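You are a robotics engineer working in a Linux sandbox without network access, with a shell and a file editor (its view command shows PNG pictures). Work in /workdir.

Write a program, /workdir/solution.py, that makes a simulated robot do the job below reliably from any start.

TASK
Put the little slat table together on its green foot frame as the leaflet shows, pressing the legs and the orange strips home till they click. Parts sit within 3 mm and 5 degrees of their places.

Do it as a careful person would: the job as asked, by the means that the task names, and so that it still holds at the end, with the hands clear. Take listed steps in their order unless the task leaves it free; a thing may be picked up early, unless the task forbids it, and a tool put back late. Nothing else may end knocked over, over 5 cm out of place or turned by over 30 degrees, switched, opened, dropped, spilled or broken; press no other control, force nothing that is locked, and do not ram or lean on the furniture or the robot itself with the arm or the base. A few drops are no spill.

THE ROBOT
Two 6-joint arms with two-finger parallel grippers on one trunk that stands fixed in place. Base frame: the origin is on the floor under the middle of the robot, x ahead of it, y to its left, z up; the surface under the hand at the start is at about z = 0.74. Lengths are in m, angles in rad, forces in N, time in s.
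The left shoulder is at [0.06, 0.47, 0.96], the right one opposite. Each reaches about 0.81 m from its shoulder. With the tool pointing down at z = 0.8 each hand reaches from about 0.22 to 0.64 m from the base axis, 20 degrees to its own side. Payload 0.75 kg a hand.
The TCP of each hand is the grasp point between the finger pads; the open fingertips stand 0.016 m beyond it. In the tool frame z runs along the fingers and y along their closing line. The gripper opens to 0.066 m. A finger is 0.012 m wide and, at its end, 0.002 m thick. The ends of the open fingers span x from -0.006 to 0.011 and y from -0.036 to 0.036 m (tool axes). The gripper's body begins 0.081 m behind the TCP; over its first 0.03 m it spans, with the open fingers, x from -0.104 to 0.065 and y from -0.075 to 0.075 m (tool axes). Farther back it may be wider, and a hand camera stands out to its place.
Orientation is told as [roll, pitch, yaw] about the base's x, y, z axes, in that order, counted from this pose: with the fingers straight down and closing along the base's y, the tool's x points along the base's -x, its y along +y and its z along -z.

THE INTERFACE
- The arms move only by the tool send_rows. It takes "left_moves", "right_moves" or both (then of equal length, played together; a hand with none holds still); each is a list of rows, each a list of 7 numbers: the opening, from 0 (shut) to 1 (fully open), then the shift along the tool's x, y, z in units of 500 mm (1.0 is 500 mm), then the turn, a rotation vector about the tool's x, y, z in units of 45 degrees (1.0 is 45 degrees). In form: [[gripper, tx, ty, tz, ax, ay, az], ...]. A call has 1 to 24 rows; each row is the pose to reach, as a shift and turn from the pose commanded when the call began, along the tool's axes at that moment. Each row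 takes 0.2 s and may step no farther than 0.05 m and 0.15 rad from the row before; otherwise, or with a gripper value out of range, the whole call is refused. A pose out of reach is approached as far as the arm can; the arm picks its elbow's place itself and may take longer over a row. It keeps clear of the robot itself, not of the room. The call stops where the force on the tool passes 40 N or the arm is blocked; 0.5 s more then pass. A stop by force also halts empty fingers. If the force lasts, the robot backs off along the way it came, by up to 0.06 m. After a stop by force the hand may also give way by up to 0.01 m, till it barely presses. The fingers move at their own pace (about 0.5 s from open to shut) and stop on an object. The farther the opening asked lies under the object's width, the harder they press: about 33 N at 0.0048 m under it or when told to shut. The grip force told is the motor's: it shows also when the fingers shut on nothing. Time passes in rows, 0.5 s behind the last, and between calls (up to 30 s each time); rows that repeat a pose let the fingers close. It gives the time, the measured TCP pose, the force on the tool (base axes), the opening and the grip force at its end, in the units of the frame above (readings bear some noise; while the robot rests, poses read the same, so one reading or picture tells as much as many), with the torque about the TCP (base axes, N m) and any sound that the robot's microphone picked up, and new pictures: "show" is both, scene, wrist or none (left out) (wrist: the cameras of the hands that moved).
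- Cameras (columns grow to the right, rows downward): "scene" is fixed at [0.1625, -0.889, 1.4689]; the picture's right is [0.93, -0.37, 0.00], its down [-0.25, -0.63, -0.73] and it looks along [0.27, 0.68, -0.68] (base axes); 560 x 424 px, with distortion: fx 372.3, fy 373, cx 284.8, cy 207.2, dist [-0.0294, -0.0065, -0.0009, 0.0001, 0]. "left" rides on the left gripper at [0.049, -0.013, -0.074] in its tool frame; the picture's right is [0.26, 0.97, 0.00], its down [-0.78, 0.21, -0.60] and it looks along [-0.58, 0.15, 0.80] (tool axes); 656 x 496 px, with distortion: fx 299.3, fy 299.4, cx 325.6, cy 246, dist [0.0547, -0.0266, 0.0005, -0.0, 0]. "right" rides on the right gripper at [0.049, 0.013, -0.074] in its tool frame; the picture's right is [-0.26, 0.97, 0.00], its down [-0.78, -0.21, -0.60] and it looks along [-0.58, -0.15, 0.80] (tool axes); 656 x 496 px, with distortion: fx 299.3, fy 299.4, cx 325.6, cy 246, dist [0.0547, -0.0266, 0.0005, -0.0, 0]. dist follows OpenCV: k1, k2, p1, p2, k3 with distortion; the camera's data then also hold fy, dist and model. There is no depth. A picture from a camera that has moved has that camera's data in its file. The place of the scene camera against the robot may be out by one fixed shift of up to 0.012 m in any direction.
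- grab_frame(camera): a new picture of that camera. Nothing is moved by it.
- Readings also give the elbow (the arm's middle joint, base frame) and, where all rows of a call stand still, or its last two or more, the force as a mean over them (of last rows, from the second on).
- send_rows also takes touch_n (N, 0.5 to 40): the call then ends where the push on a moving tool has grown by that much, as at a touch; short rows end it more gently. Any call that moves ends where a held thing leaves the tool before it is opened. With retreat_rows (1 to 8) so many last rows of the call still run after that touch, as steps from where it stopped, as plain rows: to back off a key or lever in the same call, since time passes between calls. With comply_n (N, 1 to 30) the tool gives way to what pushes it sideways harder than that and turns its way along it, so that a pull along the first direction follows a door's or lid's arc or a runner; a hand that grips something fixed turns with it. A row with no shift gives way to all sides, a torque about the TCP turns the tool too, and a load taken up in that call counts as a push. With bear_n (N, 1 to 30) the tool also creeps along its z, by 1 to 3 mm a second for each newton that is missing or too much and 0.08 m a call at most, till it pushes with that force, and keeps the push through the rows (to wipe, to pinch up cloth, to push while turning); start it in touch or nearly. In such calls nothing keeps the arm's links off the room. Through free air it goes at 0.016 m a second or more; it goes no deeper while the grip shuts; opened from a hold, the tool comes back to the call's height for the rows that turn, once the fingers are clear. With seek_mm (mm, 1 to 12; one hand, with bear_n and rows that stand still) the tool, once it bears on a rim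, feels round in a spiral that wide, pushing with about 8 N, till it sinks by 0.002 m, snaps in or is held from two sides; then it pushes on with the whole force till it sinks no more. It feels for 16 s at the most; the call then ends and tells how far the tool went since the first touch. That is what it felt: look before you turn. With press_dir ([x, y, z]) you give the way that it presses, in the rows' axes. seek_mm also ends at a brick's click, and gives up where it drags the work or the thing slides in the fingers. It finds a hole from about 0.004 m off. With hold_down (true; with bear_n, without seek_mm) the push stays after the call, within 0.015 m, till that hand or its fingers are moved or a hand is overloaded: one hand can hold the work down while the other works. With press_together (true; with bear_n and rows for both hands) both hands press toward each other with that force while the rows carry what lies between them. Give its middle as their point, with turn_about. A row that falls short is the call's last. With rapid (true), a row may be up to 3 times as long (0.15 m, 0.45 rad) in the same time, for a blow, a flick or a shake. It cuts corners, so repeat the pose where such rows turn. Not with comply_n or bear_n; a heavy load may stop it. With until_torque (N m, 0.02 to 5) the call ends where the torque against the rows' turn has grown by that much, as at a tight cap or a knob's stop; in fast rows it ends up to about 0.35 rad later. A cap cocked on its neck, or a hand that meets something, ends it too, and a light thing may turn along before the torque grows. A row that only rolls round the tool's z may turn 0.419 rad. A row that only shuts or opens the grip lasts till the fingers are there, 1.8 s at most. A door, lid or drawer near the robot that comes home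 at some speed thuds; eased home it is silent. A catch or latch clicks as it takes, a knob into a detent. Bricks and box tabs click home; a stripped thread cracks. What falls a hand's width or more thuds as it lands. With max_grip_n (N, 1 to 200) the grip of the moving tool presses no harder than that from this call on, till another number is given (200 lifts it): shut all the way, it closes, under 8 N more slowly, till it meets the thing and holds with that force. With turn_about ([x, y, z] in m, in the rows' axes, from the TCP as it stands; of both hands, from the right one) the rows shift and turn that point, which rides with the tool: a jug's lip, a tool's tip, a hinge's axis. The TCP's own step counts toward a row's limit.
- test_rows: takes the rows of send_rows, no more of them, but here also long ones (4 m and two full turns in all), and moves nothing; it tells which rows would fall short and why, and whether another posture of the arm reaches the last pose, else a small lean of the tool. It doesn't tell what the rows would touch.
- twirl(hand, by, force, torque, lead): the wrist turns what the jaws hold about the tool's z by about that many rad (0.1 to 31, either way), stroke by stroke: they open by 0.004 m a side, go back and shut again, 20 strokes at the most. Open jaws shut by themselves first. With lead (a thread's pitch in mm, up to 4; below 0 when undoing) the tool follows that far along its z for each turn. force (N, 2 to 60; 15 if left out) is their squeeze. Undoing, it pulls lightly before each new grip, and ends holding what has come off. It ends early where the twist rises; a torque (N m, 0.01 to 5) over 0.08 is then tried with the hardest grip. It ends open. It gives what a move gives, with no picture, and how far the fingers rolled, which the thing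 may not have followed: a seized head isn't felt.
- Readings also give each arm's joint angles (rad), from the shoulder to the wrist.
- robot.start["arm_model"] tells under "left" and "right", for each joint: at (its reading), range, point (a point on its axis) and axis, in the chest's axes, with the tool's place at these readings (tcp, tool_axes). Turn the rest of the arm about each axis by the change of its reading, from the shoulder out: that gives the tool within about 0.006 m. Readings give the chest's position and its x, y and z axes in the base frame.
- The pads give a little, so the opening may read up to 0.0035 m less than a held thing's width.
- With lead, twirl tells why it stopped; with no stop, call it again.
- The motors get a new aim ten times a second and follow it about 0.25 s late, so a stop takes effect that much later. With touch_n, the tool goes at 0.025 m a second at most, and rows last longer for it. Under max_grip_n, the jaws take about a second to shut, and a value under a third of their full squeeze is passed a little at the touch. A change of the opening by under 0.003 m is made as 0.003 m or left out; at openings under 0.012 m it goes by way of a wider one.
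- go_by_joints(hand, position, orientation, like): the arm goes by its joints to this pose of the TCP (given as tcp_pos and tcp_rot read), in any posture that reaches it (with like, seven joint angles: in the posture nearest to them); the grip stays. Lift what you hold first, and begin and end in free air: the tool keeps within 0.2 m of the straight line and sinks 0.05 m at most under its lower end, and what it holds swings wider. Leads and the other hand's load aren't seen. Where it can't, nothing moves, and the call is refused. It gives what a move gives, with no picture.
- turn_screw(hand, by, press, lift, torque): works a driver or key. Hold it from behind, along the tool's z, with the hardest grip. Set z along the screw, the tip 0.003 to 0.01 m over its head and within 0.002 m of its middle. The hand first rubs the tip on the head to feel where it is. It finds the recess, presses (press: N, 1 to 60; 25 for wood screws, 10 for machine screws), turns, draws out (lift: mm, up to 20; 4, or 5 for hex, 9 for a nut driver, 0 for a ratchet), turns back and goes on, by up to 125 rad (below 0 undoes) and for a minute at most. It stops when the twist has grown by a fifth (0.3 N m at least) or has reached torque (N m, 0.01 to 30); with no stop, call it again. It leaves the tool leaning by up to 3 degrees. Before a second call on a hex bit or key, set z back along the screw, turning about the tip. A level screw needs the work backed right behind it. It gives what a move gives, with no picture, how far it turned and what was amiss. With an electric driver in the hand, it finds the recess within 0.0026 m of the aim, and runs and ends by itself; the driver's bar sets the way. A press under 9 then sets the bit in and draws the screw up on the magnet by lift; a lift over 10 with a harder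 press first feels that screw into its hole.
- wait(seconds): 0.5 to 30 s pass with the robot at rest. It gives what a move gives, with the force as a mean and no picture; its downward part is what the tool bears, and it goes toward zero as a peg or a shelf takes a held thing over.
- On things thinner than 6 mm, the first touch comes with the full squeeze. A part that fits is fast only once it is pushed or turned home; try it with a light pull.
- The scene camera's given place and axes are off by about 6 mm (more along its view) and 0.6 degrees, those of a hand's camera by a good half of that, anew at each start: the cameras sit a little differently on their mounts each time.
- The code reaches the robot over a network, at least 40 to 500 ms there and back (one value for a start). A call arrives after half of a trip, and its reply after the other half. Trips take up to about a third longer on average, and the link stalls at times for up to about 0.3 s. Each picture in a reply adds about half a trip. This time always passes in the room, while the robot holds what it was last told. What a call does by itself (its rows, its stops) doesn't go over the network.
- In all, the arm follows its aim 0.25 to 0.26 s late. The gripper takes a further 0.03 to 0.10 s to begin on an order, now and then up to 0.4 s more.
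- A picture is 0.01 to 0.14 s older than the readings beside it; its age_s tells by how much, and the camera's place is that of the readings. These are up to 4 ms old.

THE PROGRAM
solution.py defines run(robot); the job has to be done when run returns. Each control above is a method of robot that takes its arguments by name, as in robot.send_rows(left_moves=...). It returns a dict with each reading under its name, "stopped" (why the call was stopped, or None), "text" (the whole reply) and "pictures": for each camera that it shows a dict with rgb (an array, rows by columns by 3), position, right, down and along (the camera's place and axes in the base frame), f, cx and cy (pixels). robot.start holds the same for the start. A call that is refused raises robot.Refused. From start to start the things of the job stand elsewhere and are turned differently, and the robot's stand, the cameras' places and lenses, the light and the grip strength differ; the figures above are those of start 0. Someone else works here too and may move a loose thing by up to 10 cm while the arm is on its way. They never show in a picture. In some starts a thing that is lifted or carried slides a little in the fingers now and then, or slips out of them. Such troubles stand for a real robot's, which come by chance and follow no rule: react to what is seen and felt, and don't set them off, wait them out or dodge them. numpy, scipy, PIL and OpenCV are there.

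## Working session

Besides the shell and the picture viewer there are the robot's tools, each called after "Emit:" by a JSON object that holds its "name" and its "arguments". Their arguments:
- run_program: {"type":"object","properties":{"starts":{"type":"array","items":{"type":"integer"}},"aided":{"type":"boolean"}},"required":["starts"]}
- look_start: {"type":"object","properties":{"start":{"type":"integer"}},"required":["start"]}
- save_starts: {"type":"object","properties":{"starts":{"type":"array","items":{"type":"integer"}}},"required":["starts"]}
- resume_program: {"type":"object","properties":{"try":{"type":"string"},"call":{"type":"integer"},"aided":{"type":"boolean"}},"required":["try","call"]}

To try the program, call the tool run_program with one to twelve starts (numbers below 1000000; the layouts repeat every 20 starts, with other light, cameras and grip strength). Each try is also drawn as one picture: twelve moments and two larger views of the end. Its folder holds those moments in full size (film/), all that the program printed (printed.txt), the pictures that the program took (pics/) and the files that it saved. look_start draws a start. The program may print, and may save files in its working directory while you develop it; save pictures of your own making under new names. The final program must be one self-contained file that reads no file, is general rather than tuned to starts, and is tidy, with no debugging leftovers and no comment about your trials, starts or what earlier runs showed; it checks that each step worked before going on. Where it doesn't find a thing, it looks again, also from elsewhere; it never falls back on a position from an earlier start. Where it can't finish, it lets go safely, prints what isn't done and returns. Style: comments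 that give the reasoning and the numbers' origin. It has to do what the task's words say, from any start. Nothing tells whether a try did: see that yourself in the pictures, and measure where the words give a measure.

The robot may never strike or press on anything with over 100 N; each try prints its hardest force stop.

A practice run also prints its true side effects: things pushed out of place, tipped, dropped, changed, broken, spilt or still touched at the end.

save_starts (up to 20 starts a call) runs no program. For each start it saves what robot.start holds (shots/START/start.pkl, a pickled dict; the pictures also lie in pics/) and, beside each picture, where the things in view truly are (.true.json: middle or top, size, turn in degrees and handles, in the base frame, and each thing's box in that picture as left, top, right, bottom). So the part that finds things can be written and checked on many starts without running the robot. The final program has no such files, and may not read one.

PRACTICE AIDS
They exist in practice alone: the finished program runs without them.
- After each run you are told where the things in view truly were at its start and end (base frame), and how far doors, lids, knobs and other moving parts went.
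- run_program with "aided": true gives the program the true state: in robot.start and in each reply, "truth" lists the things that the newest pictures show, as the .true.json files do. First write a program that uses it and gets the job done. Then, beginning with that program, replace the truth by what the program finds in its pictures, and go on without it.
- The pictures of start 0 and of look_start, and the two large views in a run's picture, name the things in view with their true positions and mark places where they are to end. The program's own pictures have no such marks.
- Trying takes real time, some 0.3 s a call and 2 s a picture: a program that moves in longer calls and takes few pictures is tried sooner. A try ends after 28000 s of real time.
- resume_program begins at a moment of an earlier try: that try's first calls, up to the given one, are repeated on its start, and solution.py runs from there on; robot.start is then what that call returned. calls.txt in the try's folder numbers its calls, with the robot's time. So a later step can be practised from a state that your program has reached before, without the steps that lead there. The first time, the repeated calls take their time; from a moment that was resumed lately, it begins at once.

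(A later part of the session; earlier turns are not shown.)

View /workdir/v/a.png

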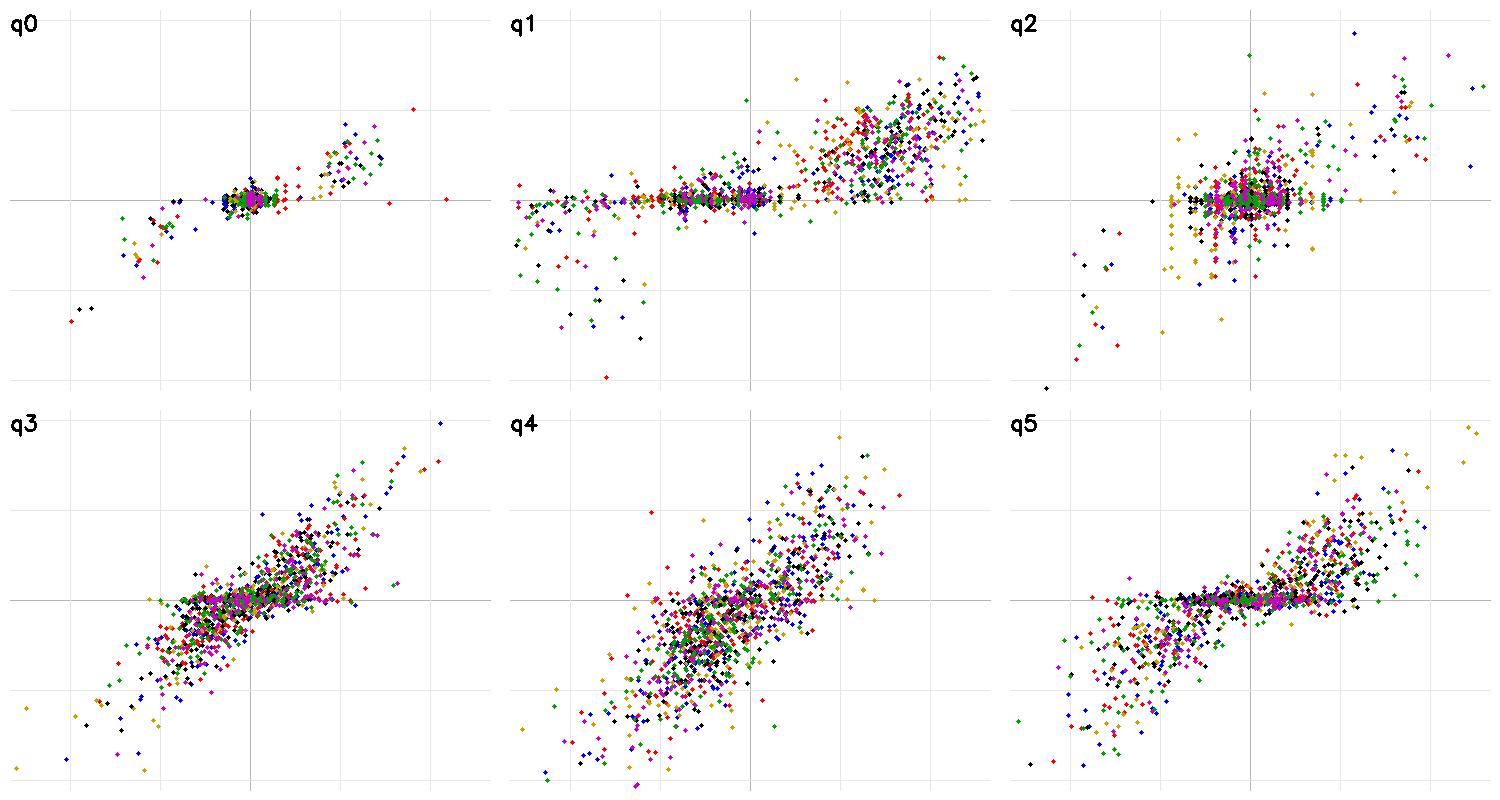

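```bash
cd /workdir/dev; wc -l p/*.py; cat mk.sh; cat xa.py; cat harness.py; cat p/a_geo.py p/b_shapes.py
```

```text
   73 p/a_geo.py
  147 p/b_shapes.py
  246 p/c_vision.py
   36 p/d_parts.py
  345 p/e_arm.py
  215 p/f_plan.py
  462 p/g_job.py
 1524 total
#!/bin/bash
# mk.sh experiment.py : builds solution.py from the parts, the harness and an experiment
cd /workdir; cat dev/p/[a-z]_*.py dev/harness.py $1 > solution.py; python -m py_compile solution.py
def body(robot):
    job=Job(robot)
    try:
        job.get_bearings();checkpoint(job)
        job.make_room();checkpoint(job)
        job.build()
    except Trouble as t:
        log('GAVE UP',t,job.not_done());print('GAVE UP',t,job.not_done())
    job.clear_for()
def run(robot): dev_run(robot, body)
# ---- development harness (not part of the final program)
import pickle, os, time, traceback
np.set_printoptions(precision=3, formatter={'float': lambda v: '%.1f' % v}, suppress=True, linewidth=200)
REC = []; NPIC = [0]; OUT = globals().get('OUT', '.'); QUIET = [False]
def _overlay(pic, fits, sc=1.5):
    im = cv2.resize(np.clip(pic.rgb[:, :, ::-1], 0, 255).astype(np.uint8), None, fx=sc, fy=sc, interpolation=cv2.INTER_CUBIC)
    cv2.drawContours(im, cv2.findContours(cv2.resize(pic.covered, None, fx=sc, fy=sc, interpolation=cv2.INTER_NEAREST), cv2.RETR_LIST, cv2.CHAIN_APPROX_NONE)[0], -1, (255, 200, 0), 1)
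    for f in fits:
        if f is None or len(f.points) == 0: continue
        for u, ok in zip(pic.project(carry(f.pose, f.points)), f.found):
            cv2.circle(im, tuple(np.round(((u + .5) * sc - .5) * 8).astype(int)), 9, (255, 0, 255) if ok else (0, 255, 255), -1, cv2.LINE_AA, 3)
    return im
def log(*a, pic=None, top=None, fine=0):
    if fine == 2:
        with open(OUT + '/drive.pkl', 'ab') as f: pickle.dump(a, f)
        return
    tag = ''
    if pic is not None or top is not None:
        NPIC[0] += 1; tag = f'[{NPIC[0]:03d}]'; os.makedirs(OUT + '/dbg', exist_ok=True)
        im = _overlay(pic[0], pic[1:]) if pic is not None else cv2.resize(np.clip(top.rgb[::-1, ::-1, ::-1], 0, 255).astype(np.uint8), None, fx=2, fy=2)
        cv2.imwrite(f'{OUT}/dbg/{NPIC[0]:03d}.jpg', im)
        if pic is not None:
            P = pic[0]
            with open(f'{OUT}/dbg/{NPIC[0]:03d}.pkl', 'wb') as f: pickle.dump(dict(what=a[:2], call=max(i for i, r in enumerate(REC) if r and r[0] == 'grab_frame'), covered=np.packbits(P.covered), camera=P.arm.camera(P), eye=P.arm.eye, width=P.width, poses=[x.pose for x in pic[1:]], args=[_plain(getattr(x, 'args', None)) for x in pic[1:]]), f)
    with open(OUT + '/log.txt', 'a') as f: print(f'#{len(REC)}', *a, tag, file=f)
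class Recorder:
    """Records all replies; the first ones may come from an earlier record."""
    def __init__(self, robot, earlier=None, upto=0):
        self.robot, self.earlier, self.upto = robot, earlier, upto
        self.start = earlier['start'] if earlier else robot.start
        self.Refused = getattr(robot, 'Refused', Exception)
    def __getattr__(self, name):
        def call(**kw):
            if self.earlier and len(REC) < self.upto:
                n, k, r = self.earlier['calls'][len(REC)]
                assert n == name, (len(REC), n, name)
            else:
                r = getattr(self.robot, name)(**kw)
            REC.append((name, kw, r))
            if r.get('stopped'): log('STOPPED', r['stopped'][:200])
            snd = [l for l in r['text'].split('\n') if 'sound' in l.lower() or 'heard' in l.lower()]
            if snd: log('SOUND', snd)
            return r
        return call
class _P(pickle.Pickler):
    def persistent_id(self, o):
        if isinstance(o, Recorder) or o is ROBOT[0]: return '@robot'
        for i, (_, seats) in enumerate(STEPS):
            for j, seat in enumerate(seats):
                if o is seat: return f'@seat {i} {j}'
        if isinstance(o, (type, Kind)) or callable(o):
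            for k, v in globals().items():
                if v is o and k not in ('np', 'cv2'): return k
class _U(pickle.Unpickler):
    def persistent_load(self, k): return ROBOT[0] if k == '@robot' else STEPS[int(k.split()[1])][1][int(k.split()[2])] if k.startswith('@seat') else globals()[k]
ROBOT = [0]
def checkpoint(job):
    os.makedirs(OUT + '/ck', exist_ok=True); log('CHECKPOINT')
    with open(f'{OUT}/ck/{len(REC)}.pkl', 'wb') as f: _P(f).dump(job)
def restore(run, call):
    """the job as it was at that call of an earlier try"""
    with open(f'/workdir/runs/{run}/ck/{call}.pkl', 'rb') as f: job = _U(f).load()
    REC.extend([None] * call); return job
def dev_run(robot, body):
    ROBOT[0] = rec = Recorder(robot); t = time.time()
    try: body(rec)
    except BaseException:
        log(traceback.format_exc()); print(traceback.format_exc()[-400:])
    log('END', round(time.time() - t))
    pickle.dump({'start': rec.start, 'calls': REC}, open('rec.pkl', 'wb'))
_fit_model = fit_model
def fit_model(picture, model, guess, sigma, reach, screens=()):
    fit = _fit_model(picture, model, guess, sigma, reach, screens); fit.args = (model, guess, sigma, reach, screens); return fit
def tr(arm, names, above=0.0):
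    T = arm.reply.get('truth') or []
    for x in (T if isinstance(T, list) else T.get('things', [])):
        if any(n in x['name'] for n in names) and x['centre'][2] > above: log('   truth', x['name'], np.array(x['centre']) * 1000, x.get('yaw'))
def _plain(a):
    if a is None: return None
    f = lambda m: [(type(s).__name__, s.__dict__) for s in m]
    return (f(a[0]), a[1], a[2], a[3], f(a[4]))
import itertools
from dataclasses import dataclass, replace

import cv2
import numpy as np
from scipy.spatial import ConvexHull
from scipy.spatial.transform import Rotation

MM = 0.001
DEG = np.pi / 180
AXES = np.eye(3)


class Trouble(Exception):
    """A step did not work."""


# ---------------------------------------------------------------- poses (4 x 4 matrices)

def pose(rotation=AXES, position=(0, 0, 0)):
    out = np.eye(4)
    out[:3, :3], out[:3, 3] = rotation, position
    return out


def about_y(angle):
    c, s = np.cos(angle), np.sin(angle)
    return np.array([[c, 0, s], [0, 1, 0], [-s, 0, c]])


def about_z(angle):
    c, s = np.cos(angle), np.sin(angle)
    return np.array([[c, -s, 0], [s, c, 0], [0, 0, 1]])


def at(x=0.0, y=0.0, z=0.0, yaw=0.0):
    return pose(about_z(yaw), (x, y, z))


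def inverse(a):
    return pose(a[:3, :3].T, -a[:3, :3].T @ a[:3, 3])


def carry(a, points):
    return np.asarray(points) @ a[:3, :3].T + a[:3, 3]


def twist(six):
    """The pose made of a shift and a rotation vector."""
    return pose(cv2.Rodrigues(np.array(six[3:6], float))[0], six[:3])


def untwist(a):
    return np.r_[a[:3, 3], Rotation.from_matrix(a[:3, :3]).as_rotvec()]


def gap(a, b):
    """Shift and turn that lead from pose a to pose b, along the base's axes."""
    return untwist(pose(b[:3, :3] @ a[:3, :3].T, b[:3, 3] - a[:3, 3]))


def heading(a):
    return np.arctan2(a[1, 0], a[0, 0])


def levelled(a):
    return at(*a[:3, 3], heading(a))


def ramp(value, low, high):
    return np.clip((value - low) / (high - low), 0, 1)


# ---------------------------------------------------------------- shapes
# A model is a list of shapes. A shape tells the edges it shows to an eye, where a sight line runs
# through it, and how far points lie from it, all in its own frame. An edge is (points, direction
# along it, direction out of the shape, cue, size); the cue names what tells inside from outside.

def circle(angles):
    out = np.c_[np.cos(angles), np.sin(angles), np.zeros(len(angles))]
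    return out, np.c_[-out[:, 1], out[:, 0], out[:, 2]]


@dataclass(frozen=True)
class Box:
    """Stands on its pose, centred in x and y."""
    place: np.ndarray
    size: tuple
    cue: str = ""
    rounding: float = 0.0

    def corners(self):
        x, y, z = self.size
        return np.array([[-x / 2, -y / 2, 0], [x / 2, y / 2, z]])

    def edges(self, eye):
        ends = self.corners()
        faces = (eye < ends[0], eye > ends[1])
        for along, i, j in ((0, 1, 2), (1, 0, 2)):
            count = max(10, int(self.size[along] / (4 * MM)))
            for side, top in itertools.product((0, 1), (0, 1)):
                if not (faces[side][i] or faces[top][j]):
                    continue
                points = np.empty((count, 3))
                points[:, along] = np.linspace(ends[0, along] + 3 * MM, ends[1, along] - 3 * MM, count)
                points[:, i], points[:, j] = ends[side, i], ends[top, j]
                out = AXES[i] * (2 * side - 1) + AXES[j] * (2 * top - 1)
                if faces[side][i] and faces[top][j]:
                    # The crease between the lit top and a side: a rounded one shows at its middle.
                    yield points - 0.3 * self.rounding * out, AXES[along], out * [1, 1, -1], "crease", 3 * MM
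                else:
                    graze = np.cross(AXES[along], points[0] - eye)
                    graze *= np.sign(graze @ out) / np.linalg.norm(graze)
                    # A lower edge lies in the thing's own shadow: it is trusted only when it is
                    # seen so steeply that the side above it shrinks to a line.
                    cue = self.cue if top or abs(graze[2]) < 0.12 else "under " + self.cue
                    yield points + self.rounding * (graze - out), AXES[along], out, cue, 1.0

    def crossing(self, eye, rays):
        inset = 0.3 * MM + self.rounding / 2
        low, high = self.corners()
        a, b = (low + inset - eye) / rays, (high - inset - eye) / rays
        return np.minimum(a, b).max(1), np.maximum(a, b).min(1)

    def distance(self, points):
        low, high = self.corners()
        over = np.maximum(low - points, points - high)
        return np.linalg.norm(np.maximum(over, 0), axis=-1) + np.minimum(over.max(-1), 0)


@dataclass(frozen=True)
class Post:
    """An upright cylinder that stands on its pose. Its top may be chamfered."""
    place: np.ndarray
    radius: float
    height: float
    cue: str = ""
    chamfer: tuple = (0.0, 0.0)  # radius lost, height lost

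    def edges(self, eye):
        away = np.hypot(eye[0], eye[1])
        front, half = np.arctan2(eye[1], eye[0]), np.arccos(min(1, self.radius / away))
        shaft = self.height - self.chamfer[1]
        if away > 2 * self.radius:
            heights = np.linspace(0, shaft, 2 + max(4, int(shaft / (3 * MM))))[1:-1, None] * AXES[2]
            for out in circle(front + np.array([-half, half]))[0]:
                yield self.radius * out + heights, AXES[2], out, self.cue, self.radius / 2
        if self.cue != "metal":
            # Of a chamfered top, the rim that reaches farther from the eye makes the outline.
            steep = self.chamfer[0] * eye[2] > self.chamfer[1] * away
            radius, z = (self.radius, shaft) if steep else (self.radius - self.chamfer[0], self.height)
            out, along = circle(front + np.pi + np.linspace(-1, 1, 9))
            yield radius * out + z * AXES[2], along, out, self.cue, self.radius / 4

    def crossing(self, eye, rays):
        inset = 0.3 * MM + self.chamfer[0] / 2
        a, b = (rays[:, :2] ** 2).sum(1), rays[:, :2] @ eye[:2]
        root = np.sqrt(np.maximum(b * b - a * (eye[:2] @ eye[:2] - (self.radius - inset) ** 2), 0))
        low, high = (0.3 * MM - eye[2]) / rays[:, 2], (self.height - inset - eye[2]) / rays[:, 2]
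        return (np.maximum((-b - root) / a, np.minimum(low, high)),
                np.minimum((-b + root) / a, np.maximum(low, high)))

    def distance(self, points):
        radial = np.hypot(points[..., 0], points[..., 1]) - self.radius
        upright = np.maximum(-points[..., 2], points[..., 2] - self.height)
        return np.hypot(np.maximum(radial, 0), np.maximum(upright, 0)) + np.minimum(np.maximum(radial, upright), 0)


@dataclass(frozen=True)
class Ring:
    """A level circle: the rim of a hole, or the bright top of a peg or of a leg's shoulder."""
    place: np.ndarray
    radius: float
    cue: str

    def edges(self, eye):
        if eye[2] > 0.25 * np.linalg.norm(eye):
            out, along = circle(np.linspace(0, 2 * np.pi, 16, endpoint=False))
            yield self.radius * out, along, out, self.cue, min(self.radius, 4 * MM)


def moved(model, by):
    return [replace(shape, place=by @ shape.place) for shape in model]


def solids(model):
    return [shape for shape in model if not isinstance(shape, Ring)]


def unseen(model, eye, points):
    """Which points the model hides from the eye."""
    hidden = np.zeros(len(points), bool)
    for shape in solids(model):
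        into = inverse(shape.place)
        origin = carry(into, eye)
        enter, leave = shape.crossing(origin, carry(into, points) - origin + 1e-9)
        hidden |= (enter < leave) & (enter < 1) & (leave > 0)
    return hidden


def outline(model, eye):
    """All edge samples that face the eye, as arrays in the model's frame."""
    columns = [[], [], [], [], []]
    for shape in model:
        if shape.cue:
            turn = shape.place[:3, :3].T
            for points, along, out, cue, size in shape.edges(carry(inverse(shape.place), eye)):
                spread = np.zeros_like(points)
                items = (carry(shape.place, points), (along + spread) @ turn, (out + spread) @ turn,
                         [cue] * len(points), [size] * len(points))
                for column, item in zip(columns, items):
                    column.append(item)
    return [np.concatenate(column) for column in columns]


def clearance(points, model):
    """Least distance between the points (last but one axis) and the model."""
    return np.min([shape.distance(carry(inverse(shape.place), points)).min(-1) for shape in solids(model)], axis=0)
```

```bash
cd /workdir/dev; cat p/c_vision.py
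```

```text
# ---------------------------------------------------------------- pictures
# Colour cues run from 0 to 1. Pictures are first scaled so that the table is a neutral grey of 150;
# then the parts show as about: green (90, 170, 115), orange (245, 145, 95), pale wood (245, 210, 145)
# and dark wood (150, 115, 98). Strong light washes orange and pale wood out till they look alike,
# so in a search both count as "warm", and size tells them apart.

def saturation(c):
    return (c[..., 0] - c[..., 2]) / (c[..., 0] + 8)


def redness(c):
    return (c[..., 0] - c[..., 1]) / (c[..., 0] + 8)


def brightness(c):
    return np.log(c.mean(-1) + 10)


def green(c):
    return ramp((c[..., 1] - np.maximum(c[..., 0], 0.9 * c[..., 2])) / (c[..., 1] + 12), 0.08, 0.24)


def warm(c):
    return ramp((c[..., 1] - c[..., 2]) / (c[..., 1] + 8) + 0.25 * np.log((c[..., 0] + 1) / 150), 0.18, 0.27)


def brown(c):
    return ramp(redness(c), 0.05, 0.14) * (1 - warm(c))


CUES = {
    "green": green,
    "orange": lambda c: ramp(saturation(c), 0.15, 0.45) * ramp(redness(c), 0.05, 0.28) + 1.5 * np.log(c[..., 0] + 10),
    "pale": lambda c: 0.8 * ramp(saturation(c), 0.05, 0.30) + 1.2 * brightness(c),
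    "brown": lambda c: ramp(saturation(c), 0.0, 0.25),
    "crease": lambda c: 2 * brightness(c),
    "bright": lambda c: 1.5 * brightness(c),
    "hole": lambda c: -1.5 * brightness(c),
    "black": lambda c: -1.5 * brightness(c) - green(c),
    "finger": lambda c: -1.5 * brightness(c) - 2 * np.ptp(c, axis=-1) / (c.max(-1) + 20),
}


class Picture:
    def __init__(self, data):
        rgb = np.asarray(data["rgb"], np.float32)
        # Much of any picture is grey table, which shows the camera's exposure and colour cast.
        sample = rgb[::4, ::4].reshape(-1, 3)
        grey = sample[(np.ptp(sample, axis=1) < 0.25 * sample.max(1)) & (sample.max(1) > 70) & (sample.max(1) < 245)]
        level = grey.mean(1, keepdims=True)
        self.rgb = rgb * 150 / np.median(grey / level * np.percentile(level, 60), axis=0).astype(np.float32) if len(grey) else rgb
        self.focal = np.array([data["f"], data.get("fy", data["f"])])
        self.centre = np.array([data["cx"], data["cy"]])
        self.dist = np.array(data.get("dist", np.zeros(5)), float)
        self.covered = np.zeros(self.rgb.shape[:2], np.uint8)

    def project(self, points):
        """Pixels of points given in the camera's frame; what lies outside the view stays outside."""
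        xy = np.clip(points[..., :2] / np.maximum(points[..., 2:], 1e-3), -1.6, 1.6)
        x, y = xy[..., 0], xy[..., 1]
        k1, k2, p1, p2, k3 = self.dist
        square = np.minimum(x * x + y * y, 2.2)
        gain = 1 + square * (k1 + square * (k2 + square * k3))
        return np.stack([x * gain + 2 * p1 * x * y + p2 * (square + 2 * x * x),
                         y * gain + 2 * p2 * x * y + p1 * (square + 2 * y * y)], -1) * self.focal + self.centre

    def colours(self, pixels):
        return cv2.remap(self.rgb, pixels.astype(np.float32), None, cv2.INTER_LINEAR, borderMode=cv2.BORDER_REPLICATE)

    def shows(self, points):
        """Which points lie inside the picture and are not covered."""
        limit = np.array(self.covered.shape[::-1]) - 4
        pixels = self.project(points)
        index = np.clip(pixels, 0, limit).astype(int)
        return ((points[..., 2] > 0.02) & (pixels > 3).all(-1) & (pixels < limit).all(-1)
                & (self.covered[index[..., 1], index[..., 0]] == 0))

    def cover(self, corners):
        """Leaves out of account what lies behind the convex body with these corners (camera's frame)."""
        share = np.linspace(0, 1, 9)[:, None, None, None]
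        points = (corners[:, None] * share + corners[None] * (1 - share)).reshape(-1, 3)
        points = points[points[:, 2] > 0.004]
        if len(points):
            pixels = points[:, :2] / points[:, 2:] * self.focal * 1.015 + self.centre  # 1.015: the lens's mean bulge
            hull = cv2.convexHull(np.round(pixels).astype(np.int32))
            cv2.fillConvexPoly(self.covered, hull, 1)
            cv2.polylines(self.covered, [hull], True, 1, 9)

    def steps(self, pixels, normals, cues, reach):
        """The three likeliest edges on each pixel's normal, as offsets and merits (0 to 1)."""
        span = np.arange(-reach - 4, reach + 4.01, 0.5)
        line = pixels[:, None] + span[None, :, None] * normals[:, None]
        aside = 0.8 * (normals[:, ::-1] * [-1, 1])[:, None]
        profile = (self.colours(line) + self.colours(line + aside) + self.colours(line - aside)) / 3

        def slide(values, kernel):
            return cv2.filter2D(values, -1, np.array([kernel], np.float32), borderType=cv2.BORDER_REPLICATE)

        # The cue says whether a step goes the right way; the colour's slope says exactly where it is.
        rightness = np.ones(profile.shape[:2], np.float32)
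        for cue in set(cues) - {"metal"}:
            inside = CUES[cue.split()[-1]](profile[cues == cue])
            rightness[cues == cue] = slide(inside, [0.5] * 4 + [0] * 3 + [-0.5] * 4)
        slope = np.linalg.norm(slide(profile, np.array([-1, -2, -1.5, 0, 1.5, 2, 1]) / 4.5), axis=-1)
        before, here, after = slope[:, 6:-8], slope[:, 7:-7], slope[:, 8:-6]
        offsets = span[7:-7] + 0.5 * np.clip(0.5 * (before - after) / np.minimum(before - 2 * here + after, -1e-6), -0.5, 0.5)
        peak = (here > before) & (here >= after) & (here > 3)  # under 3 grey levels it is grain
        merits = peak * np.clip(rightness[:, 7:-7], 0, 1) * here / (here + 8)
        best = np.argsort(-merits * np.exp(-0.5 * (offsets / reach) ** 2), axis=1)[:, :3]
        return np.take_along_axis(offsets, best, 1), np.take_along_axis(merits, best, 1)


@dataclass
class Fit:
    pose: np.ndarray         # of the model, in the camera's frame
    information: np.ndarray  # what the picture alone tells of a twist of that pose
    points: np.ndarray       # the edge samples in view, in the model's frame
    along: np.ndarray        # their directions
    found: np.ndarray        # which of them lie on an edge of the picture

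    def shares(self):
        """The part of the samples that was found, for each axis that edges run along. A bar's sides
        fit wherever it is slid along them, so its few crosswise edges have to count by themselves."""
        axis = np.abs(self.along).argmax(1)
        return np.array([self.found[axis == k].sum() / ((axis == k).sum() + 2) for k in range(3) if (axis == k).sum() > 4] or [0.0])

    def share(self):
        return self.shares().mean()


def fit_edges(picture, samples, guess, sigma, reach):
    """Moves a model till its edges lie on the picture's. `samples` gives the edge samples for an
    eye, `sigma` how far `guess` may be off (m and rad, model's axes), `reach` the first search (px)."""
    offset, prior = np.zeros(6), np.diag(np.asarray(sigma, float) ** -2)
    while True:
        last = reach <= 2
        current = guess @ twist(offset)
        edges = samples(inverse(current)[:3, 3])
        seen = carry(current, edges[0])
        use = picture.shows(seen) & (np.maximum(edges[4] * picture.focal[0] / np.abs(seen[:, 2]), 3) >= reach)
        if reach < 6:
            use &= ~np.char.startswith(edges[3], "under") | (edges[3] == "under orange")
        points, along, out, cues = (column[use] for column in edges[:4])
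        if len(points) < 6:
            if last:
                return Fit(current, np.zeros((6, 6)), points, along, np.zeros(len(points), bool))
            reach = max(2, reach / 2)
            continue
        pixels = picture.project(seen[use])
        normals = (picture.project(carry(current, points + 1e-4 * along)) - pixels)[:, ::-1] * [-1, 1]
        outward = picture.project(carry(current, points + 1e-4 * out)) - pixels
        normals *= (np.sign((normals * outward).sum(1)) / (np.linalg.norm(normals, axis=1) + 1e-12))[:, None]
        offsets, merits = picture.steps(pixels, normals, cues, reach)

        def across(six):
            return ((picture.project(carry(guess @ twist(six), points)) - pixels) * normals).sum(1)

        slopes = np.stack([(across(offset + 1e-6 * unit) - across(offset)) / 1e-6 for unit in np.eye(6)], 1)
        for width in np.array([0.6, 0.45, 0.3, 0.25, 0.25]) * reach:
            misses = across(offset)[:, None] - offsets
            weights = merits / (1 + (misses / width) ** 2) ** 2
            pick = weights.argmax(1)[:, None]
            miss, weight, merit = (np.take_along_axis(a, pick, 1)[:, 0] for a in (misses, weights, merits))
            weight = weight / max(1, reach / 4) ** 2  # a sample counts as good to about 1 px at the end
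            information = slopes.T @ (slopes * weight[:, None])
            offset = offset - np.linalg.solve(information + prior, slopes.T @ (weight * miss) + prior @ offset)
        if last:
            return Fit(guess @ twist(offset), information, points, along, (np.abs(miss) < 1) & (merit > 0.15))
        reach = max(2, reach / 2)


def fit_model(picture, model, guess, sigma, reach, screens=()):
    """Fits a model; `screens` are further shapes, in its frame, that may hide it."""
    def samples(eye):
        edges = outline(model, eye)
        free = ~unseen([*model, *screens], eye, edges[0])
        return [column[free] for column in edges]

    return fit_edges(picture, samples, guess, sigma, reach)


def best_fit(picture, model, guess, sigma, reaches, screens=()):
    """A wide search can be led astray by neighbouring edges: it has to fit clearly better than a narrow one."""
    best = None
    for reach in reaches:
        fit = fit_model(picture, model, guess, sigma, reach, screens)
        if best is None or fit.share() > best.share() + 0.05:
            best = fit
    return best


class TopView:
    """Pictures laid onto a level plane, for finding things by their colour and footprint."""
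    CELL = 3 * MM

    def __init__(self, pictures, x_range, y_range, z):
        self.xs, self.ys = np.arange(*x_range, self.CELL), np.arange(*y_range, self.CELL)
        grid = np.stack(np.meshgrid(self.xs, self.ys, [z], indexing="ij"), -1)[:, :, 0]
        self.rgb = np.zeros(grid.shape, np.float32)
        sharpest = np.zeros(grid.shape[:2])
        for picture in pictures:
            camera = picture.arm.camera(picture)
            seen = carry(inverse(camera), grid)
            sharpness = picture.shows(seen) * (camera[2, 3] - z) / np.linalg.norm(seen, axis=-1) ** 3
            better = sharpness > sharpest
            self.rgb[better] = picture.colours(picture.project(seen))[better]
            sharpest = np.maximum(sharpest, sharpness)
        self.known = (sharpest > 0).astype(np.float32)
        self.z = z

    def cells(self, place, model, margin):
        grid = np.stack(np.meshgrid(self.xs, self.ys, [0.0], indexing="ij"), -1)
        return clearance(grid, footprint(moved(model, place))) < margin

    def strike_out(self, place, model):
        """What has been recognised is no evidence for anything else."""
        self.rgb[self.cells(place, model, 5 * MM)] = 128

    def find(self, model, cue, step=2 * DEG):
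        """The best place for the model's footprint and its score: 1 when it is wholly seen and filled
        with the colour, and a 9 mm band along its sides and across its ends is free of it."""
        colour = cue(self.rgb) * self.known
        steps = np.arange(-54, 55) * self.CELL
        grid = np.stack(np.meshgrid(steps, steps, [0.0], indexing="ij"), -1)

        def mean_over(values, cells):
            return cv2.filter2D(values, -1, (cells / cells.sum()).astype(np.float32), borderType=cv2.BORDER_CONSTANT)

        best = (-np.inf, None)
        for yaw in np.arange(0, np.pi, step):
            local = carry(at(yaw=-yaw), grid)
            away, length = clearance(local, footprint(model)), np.abs(local[:, :, 0, 0])
            inside, band = away < -0.5 * MM, (away > 3 * MM) & (away < 12 * MM)
            ends = band & (length > length[inside].max() + 4 * MM) & (np.abs(local[:, :, 0, 1]) < 9 * MM)
            score = mean_over(2 * colour - self.known, inside) - mean_over(colour, band) - 0.5 * mean_over(colour, ends)
            i, j = np.unravel_index(score.argmax(), score.shape)
            if score[i, j] > best[0]:
                best = (float(score[i, j]), at(self.xs[i], self.ys[j], 0, yaw))
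        return best


def footprint(model):
    """The model's boxes, drawn out far up and down."""
    return [Box(at(z=-2 - box.place[2, 3]) @ levelled(box.place), (*box.size[:2], 4.0)) for box in model if isinstance(box, Box)]
```

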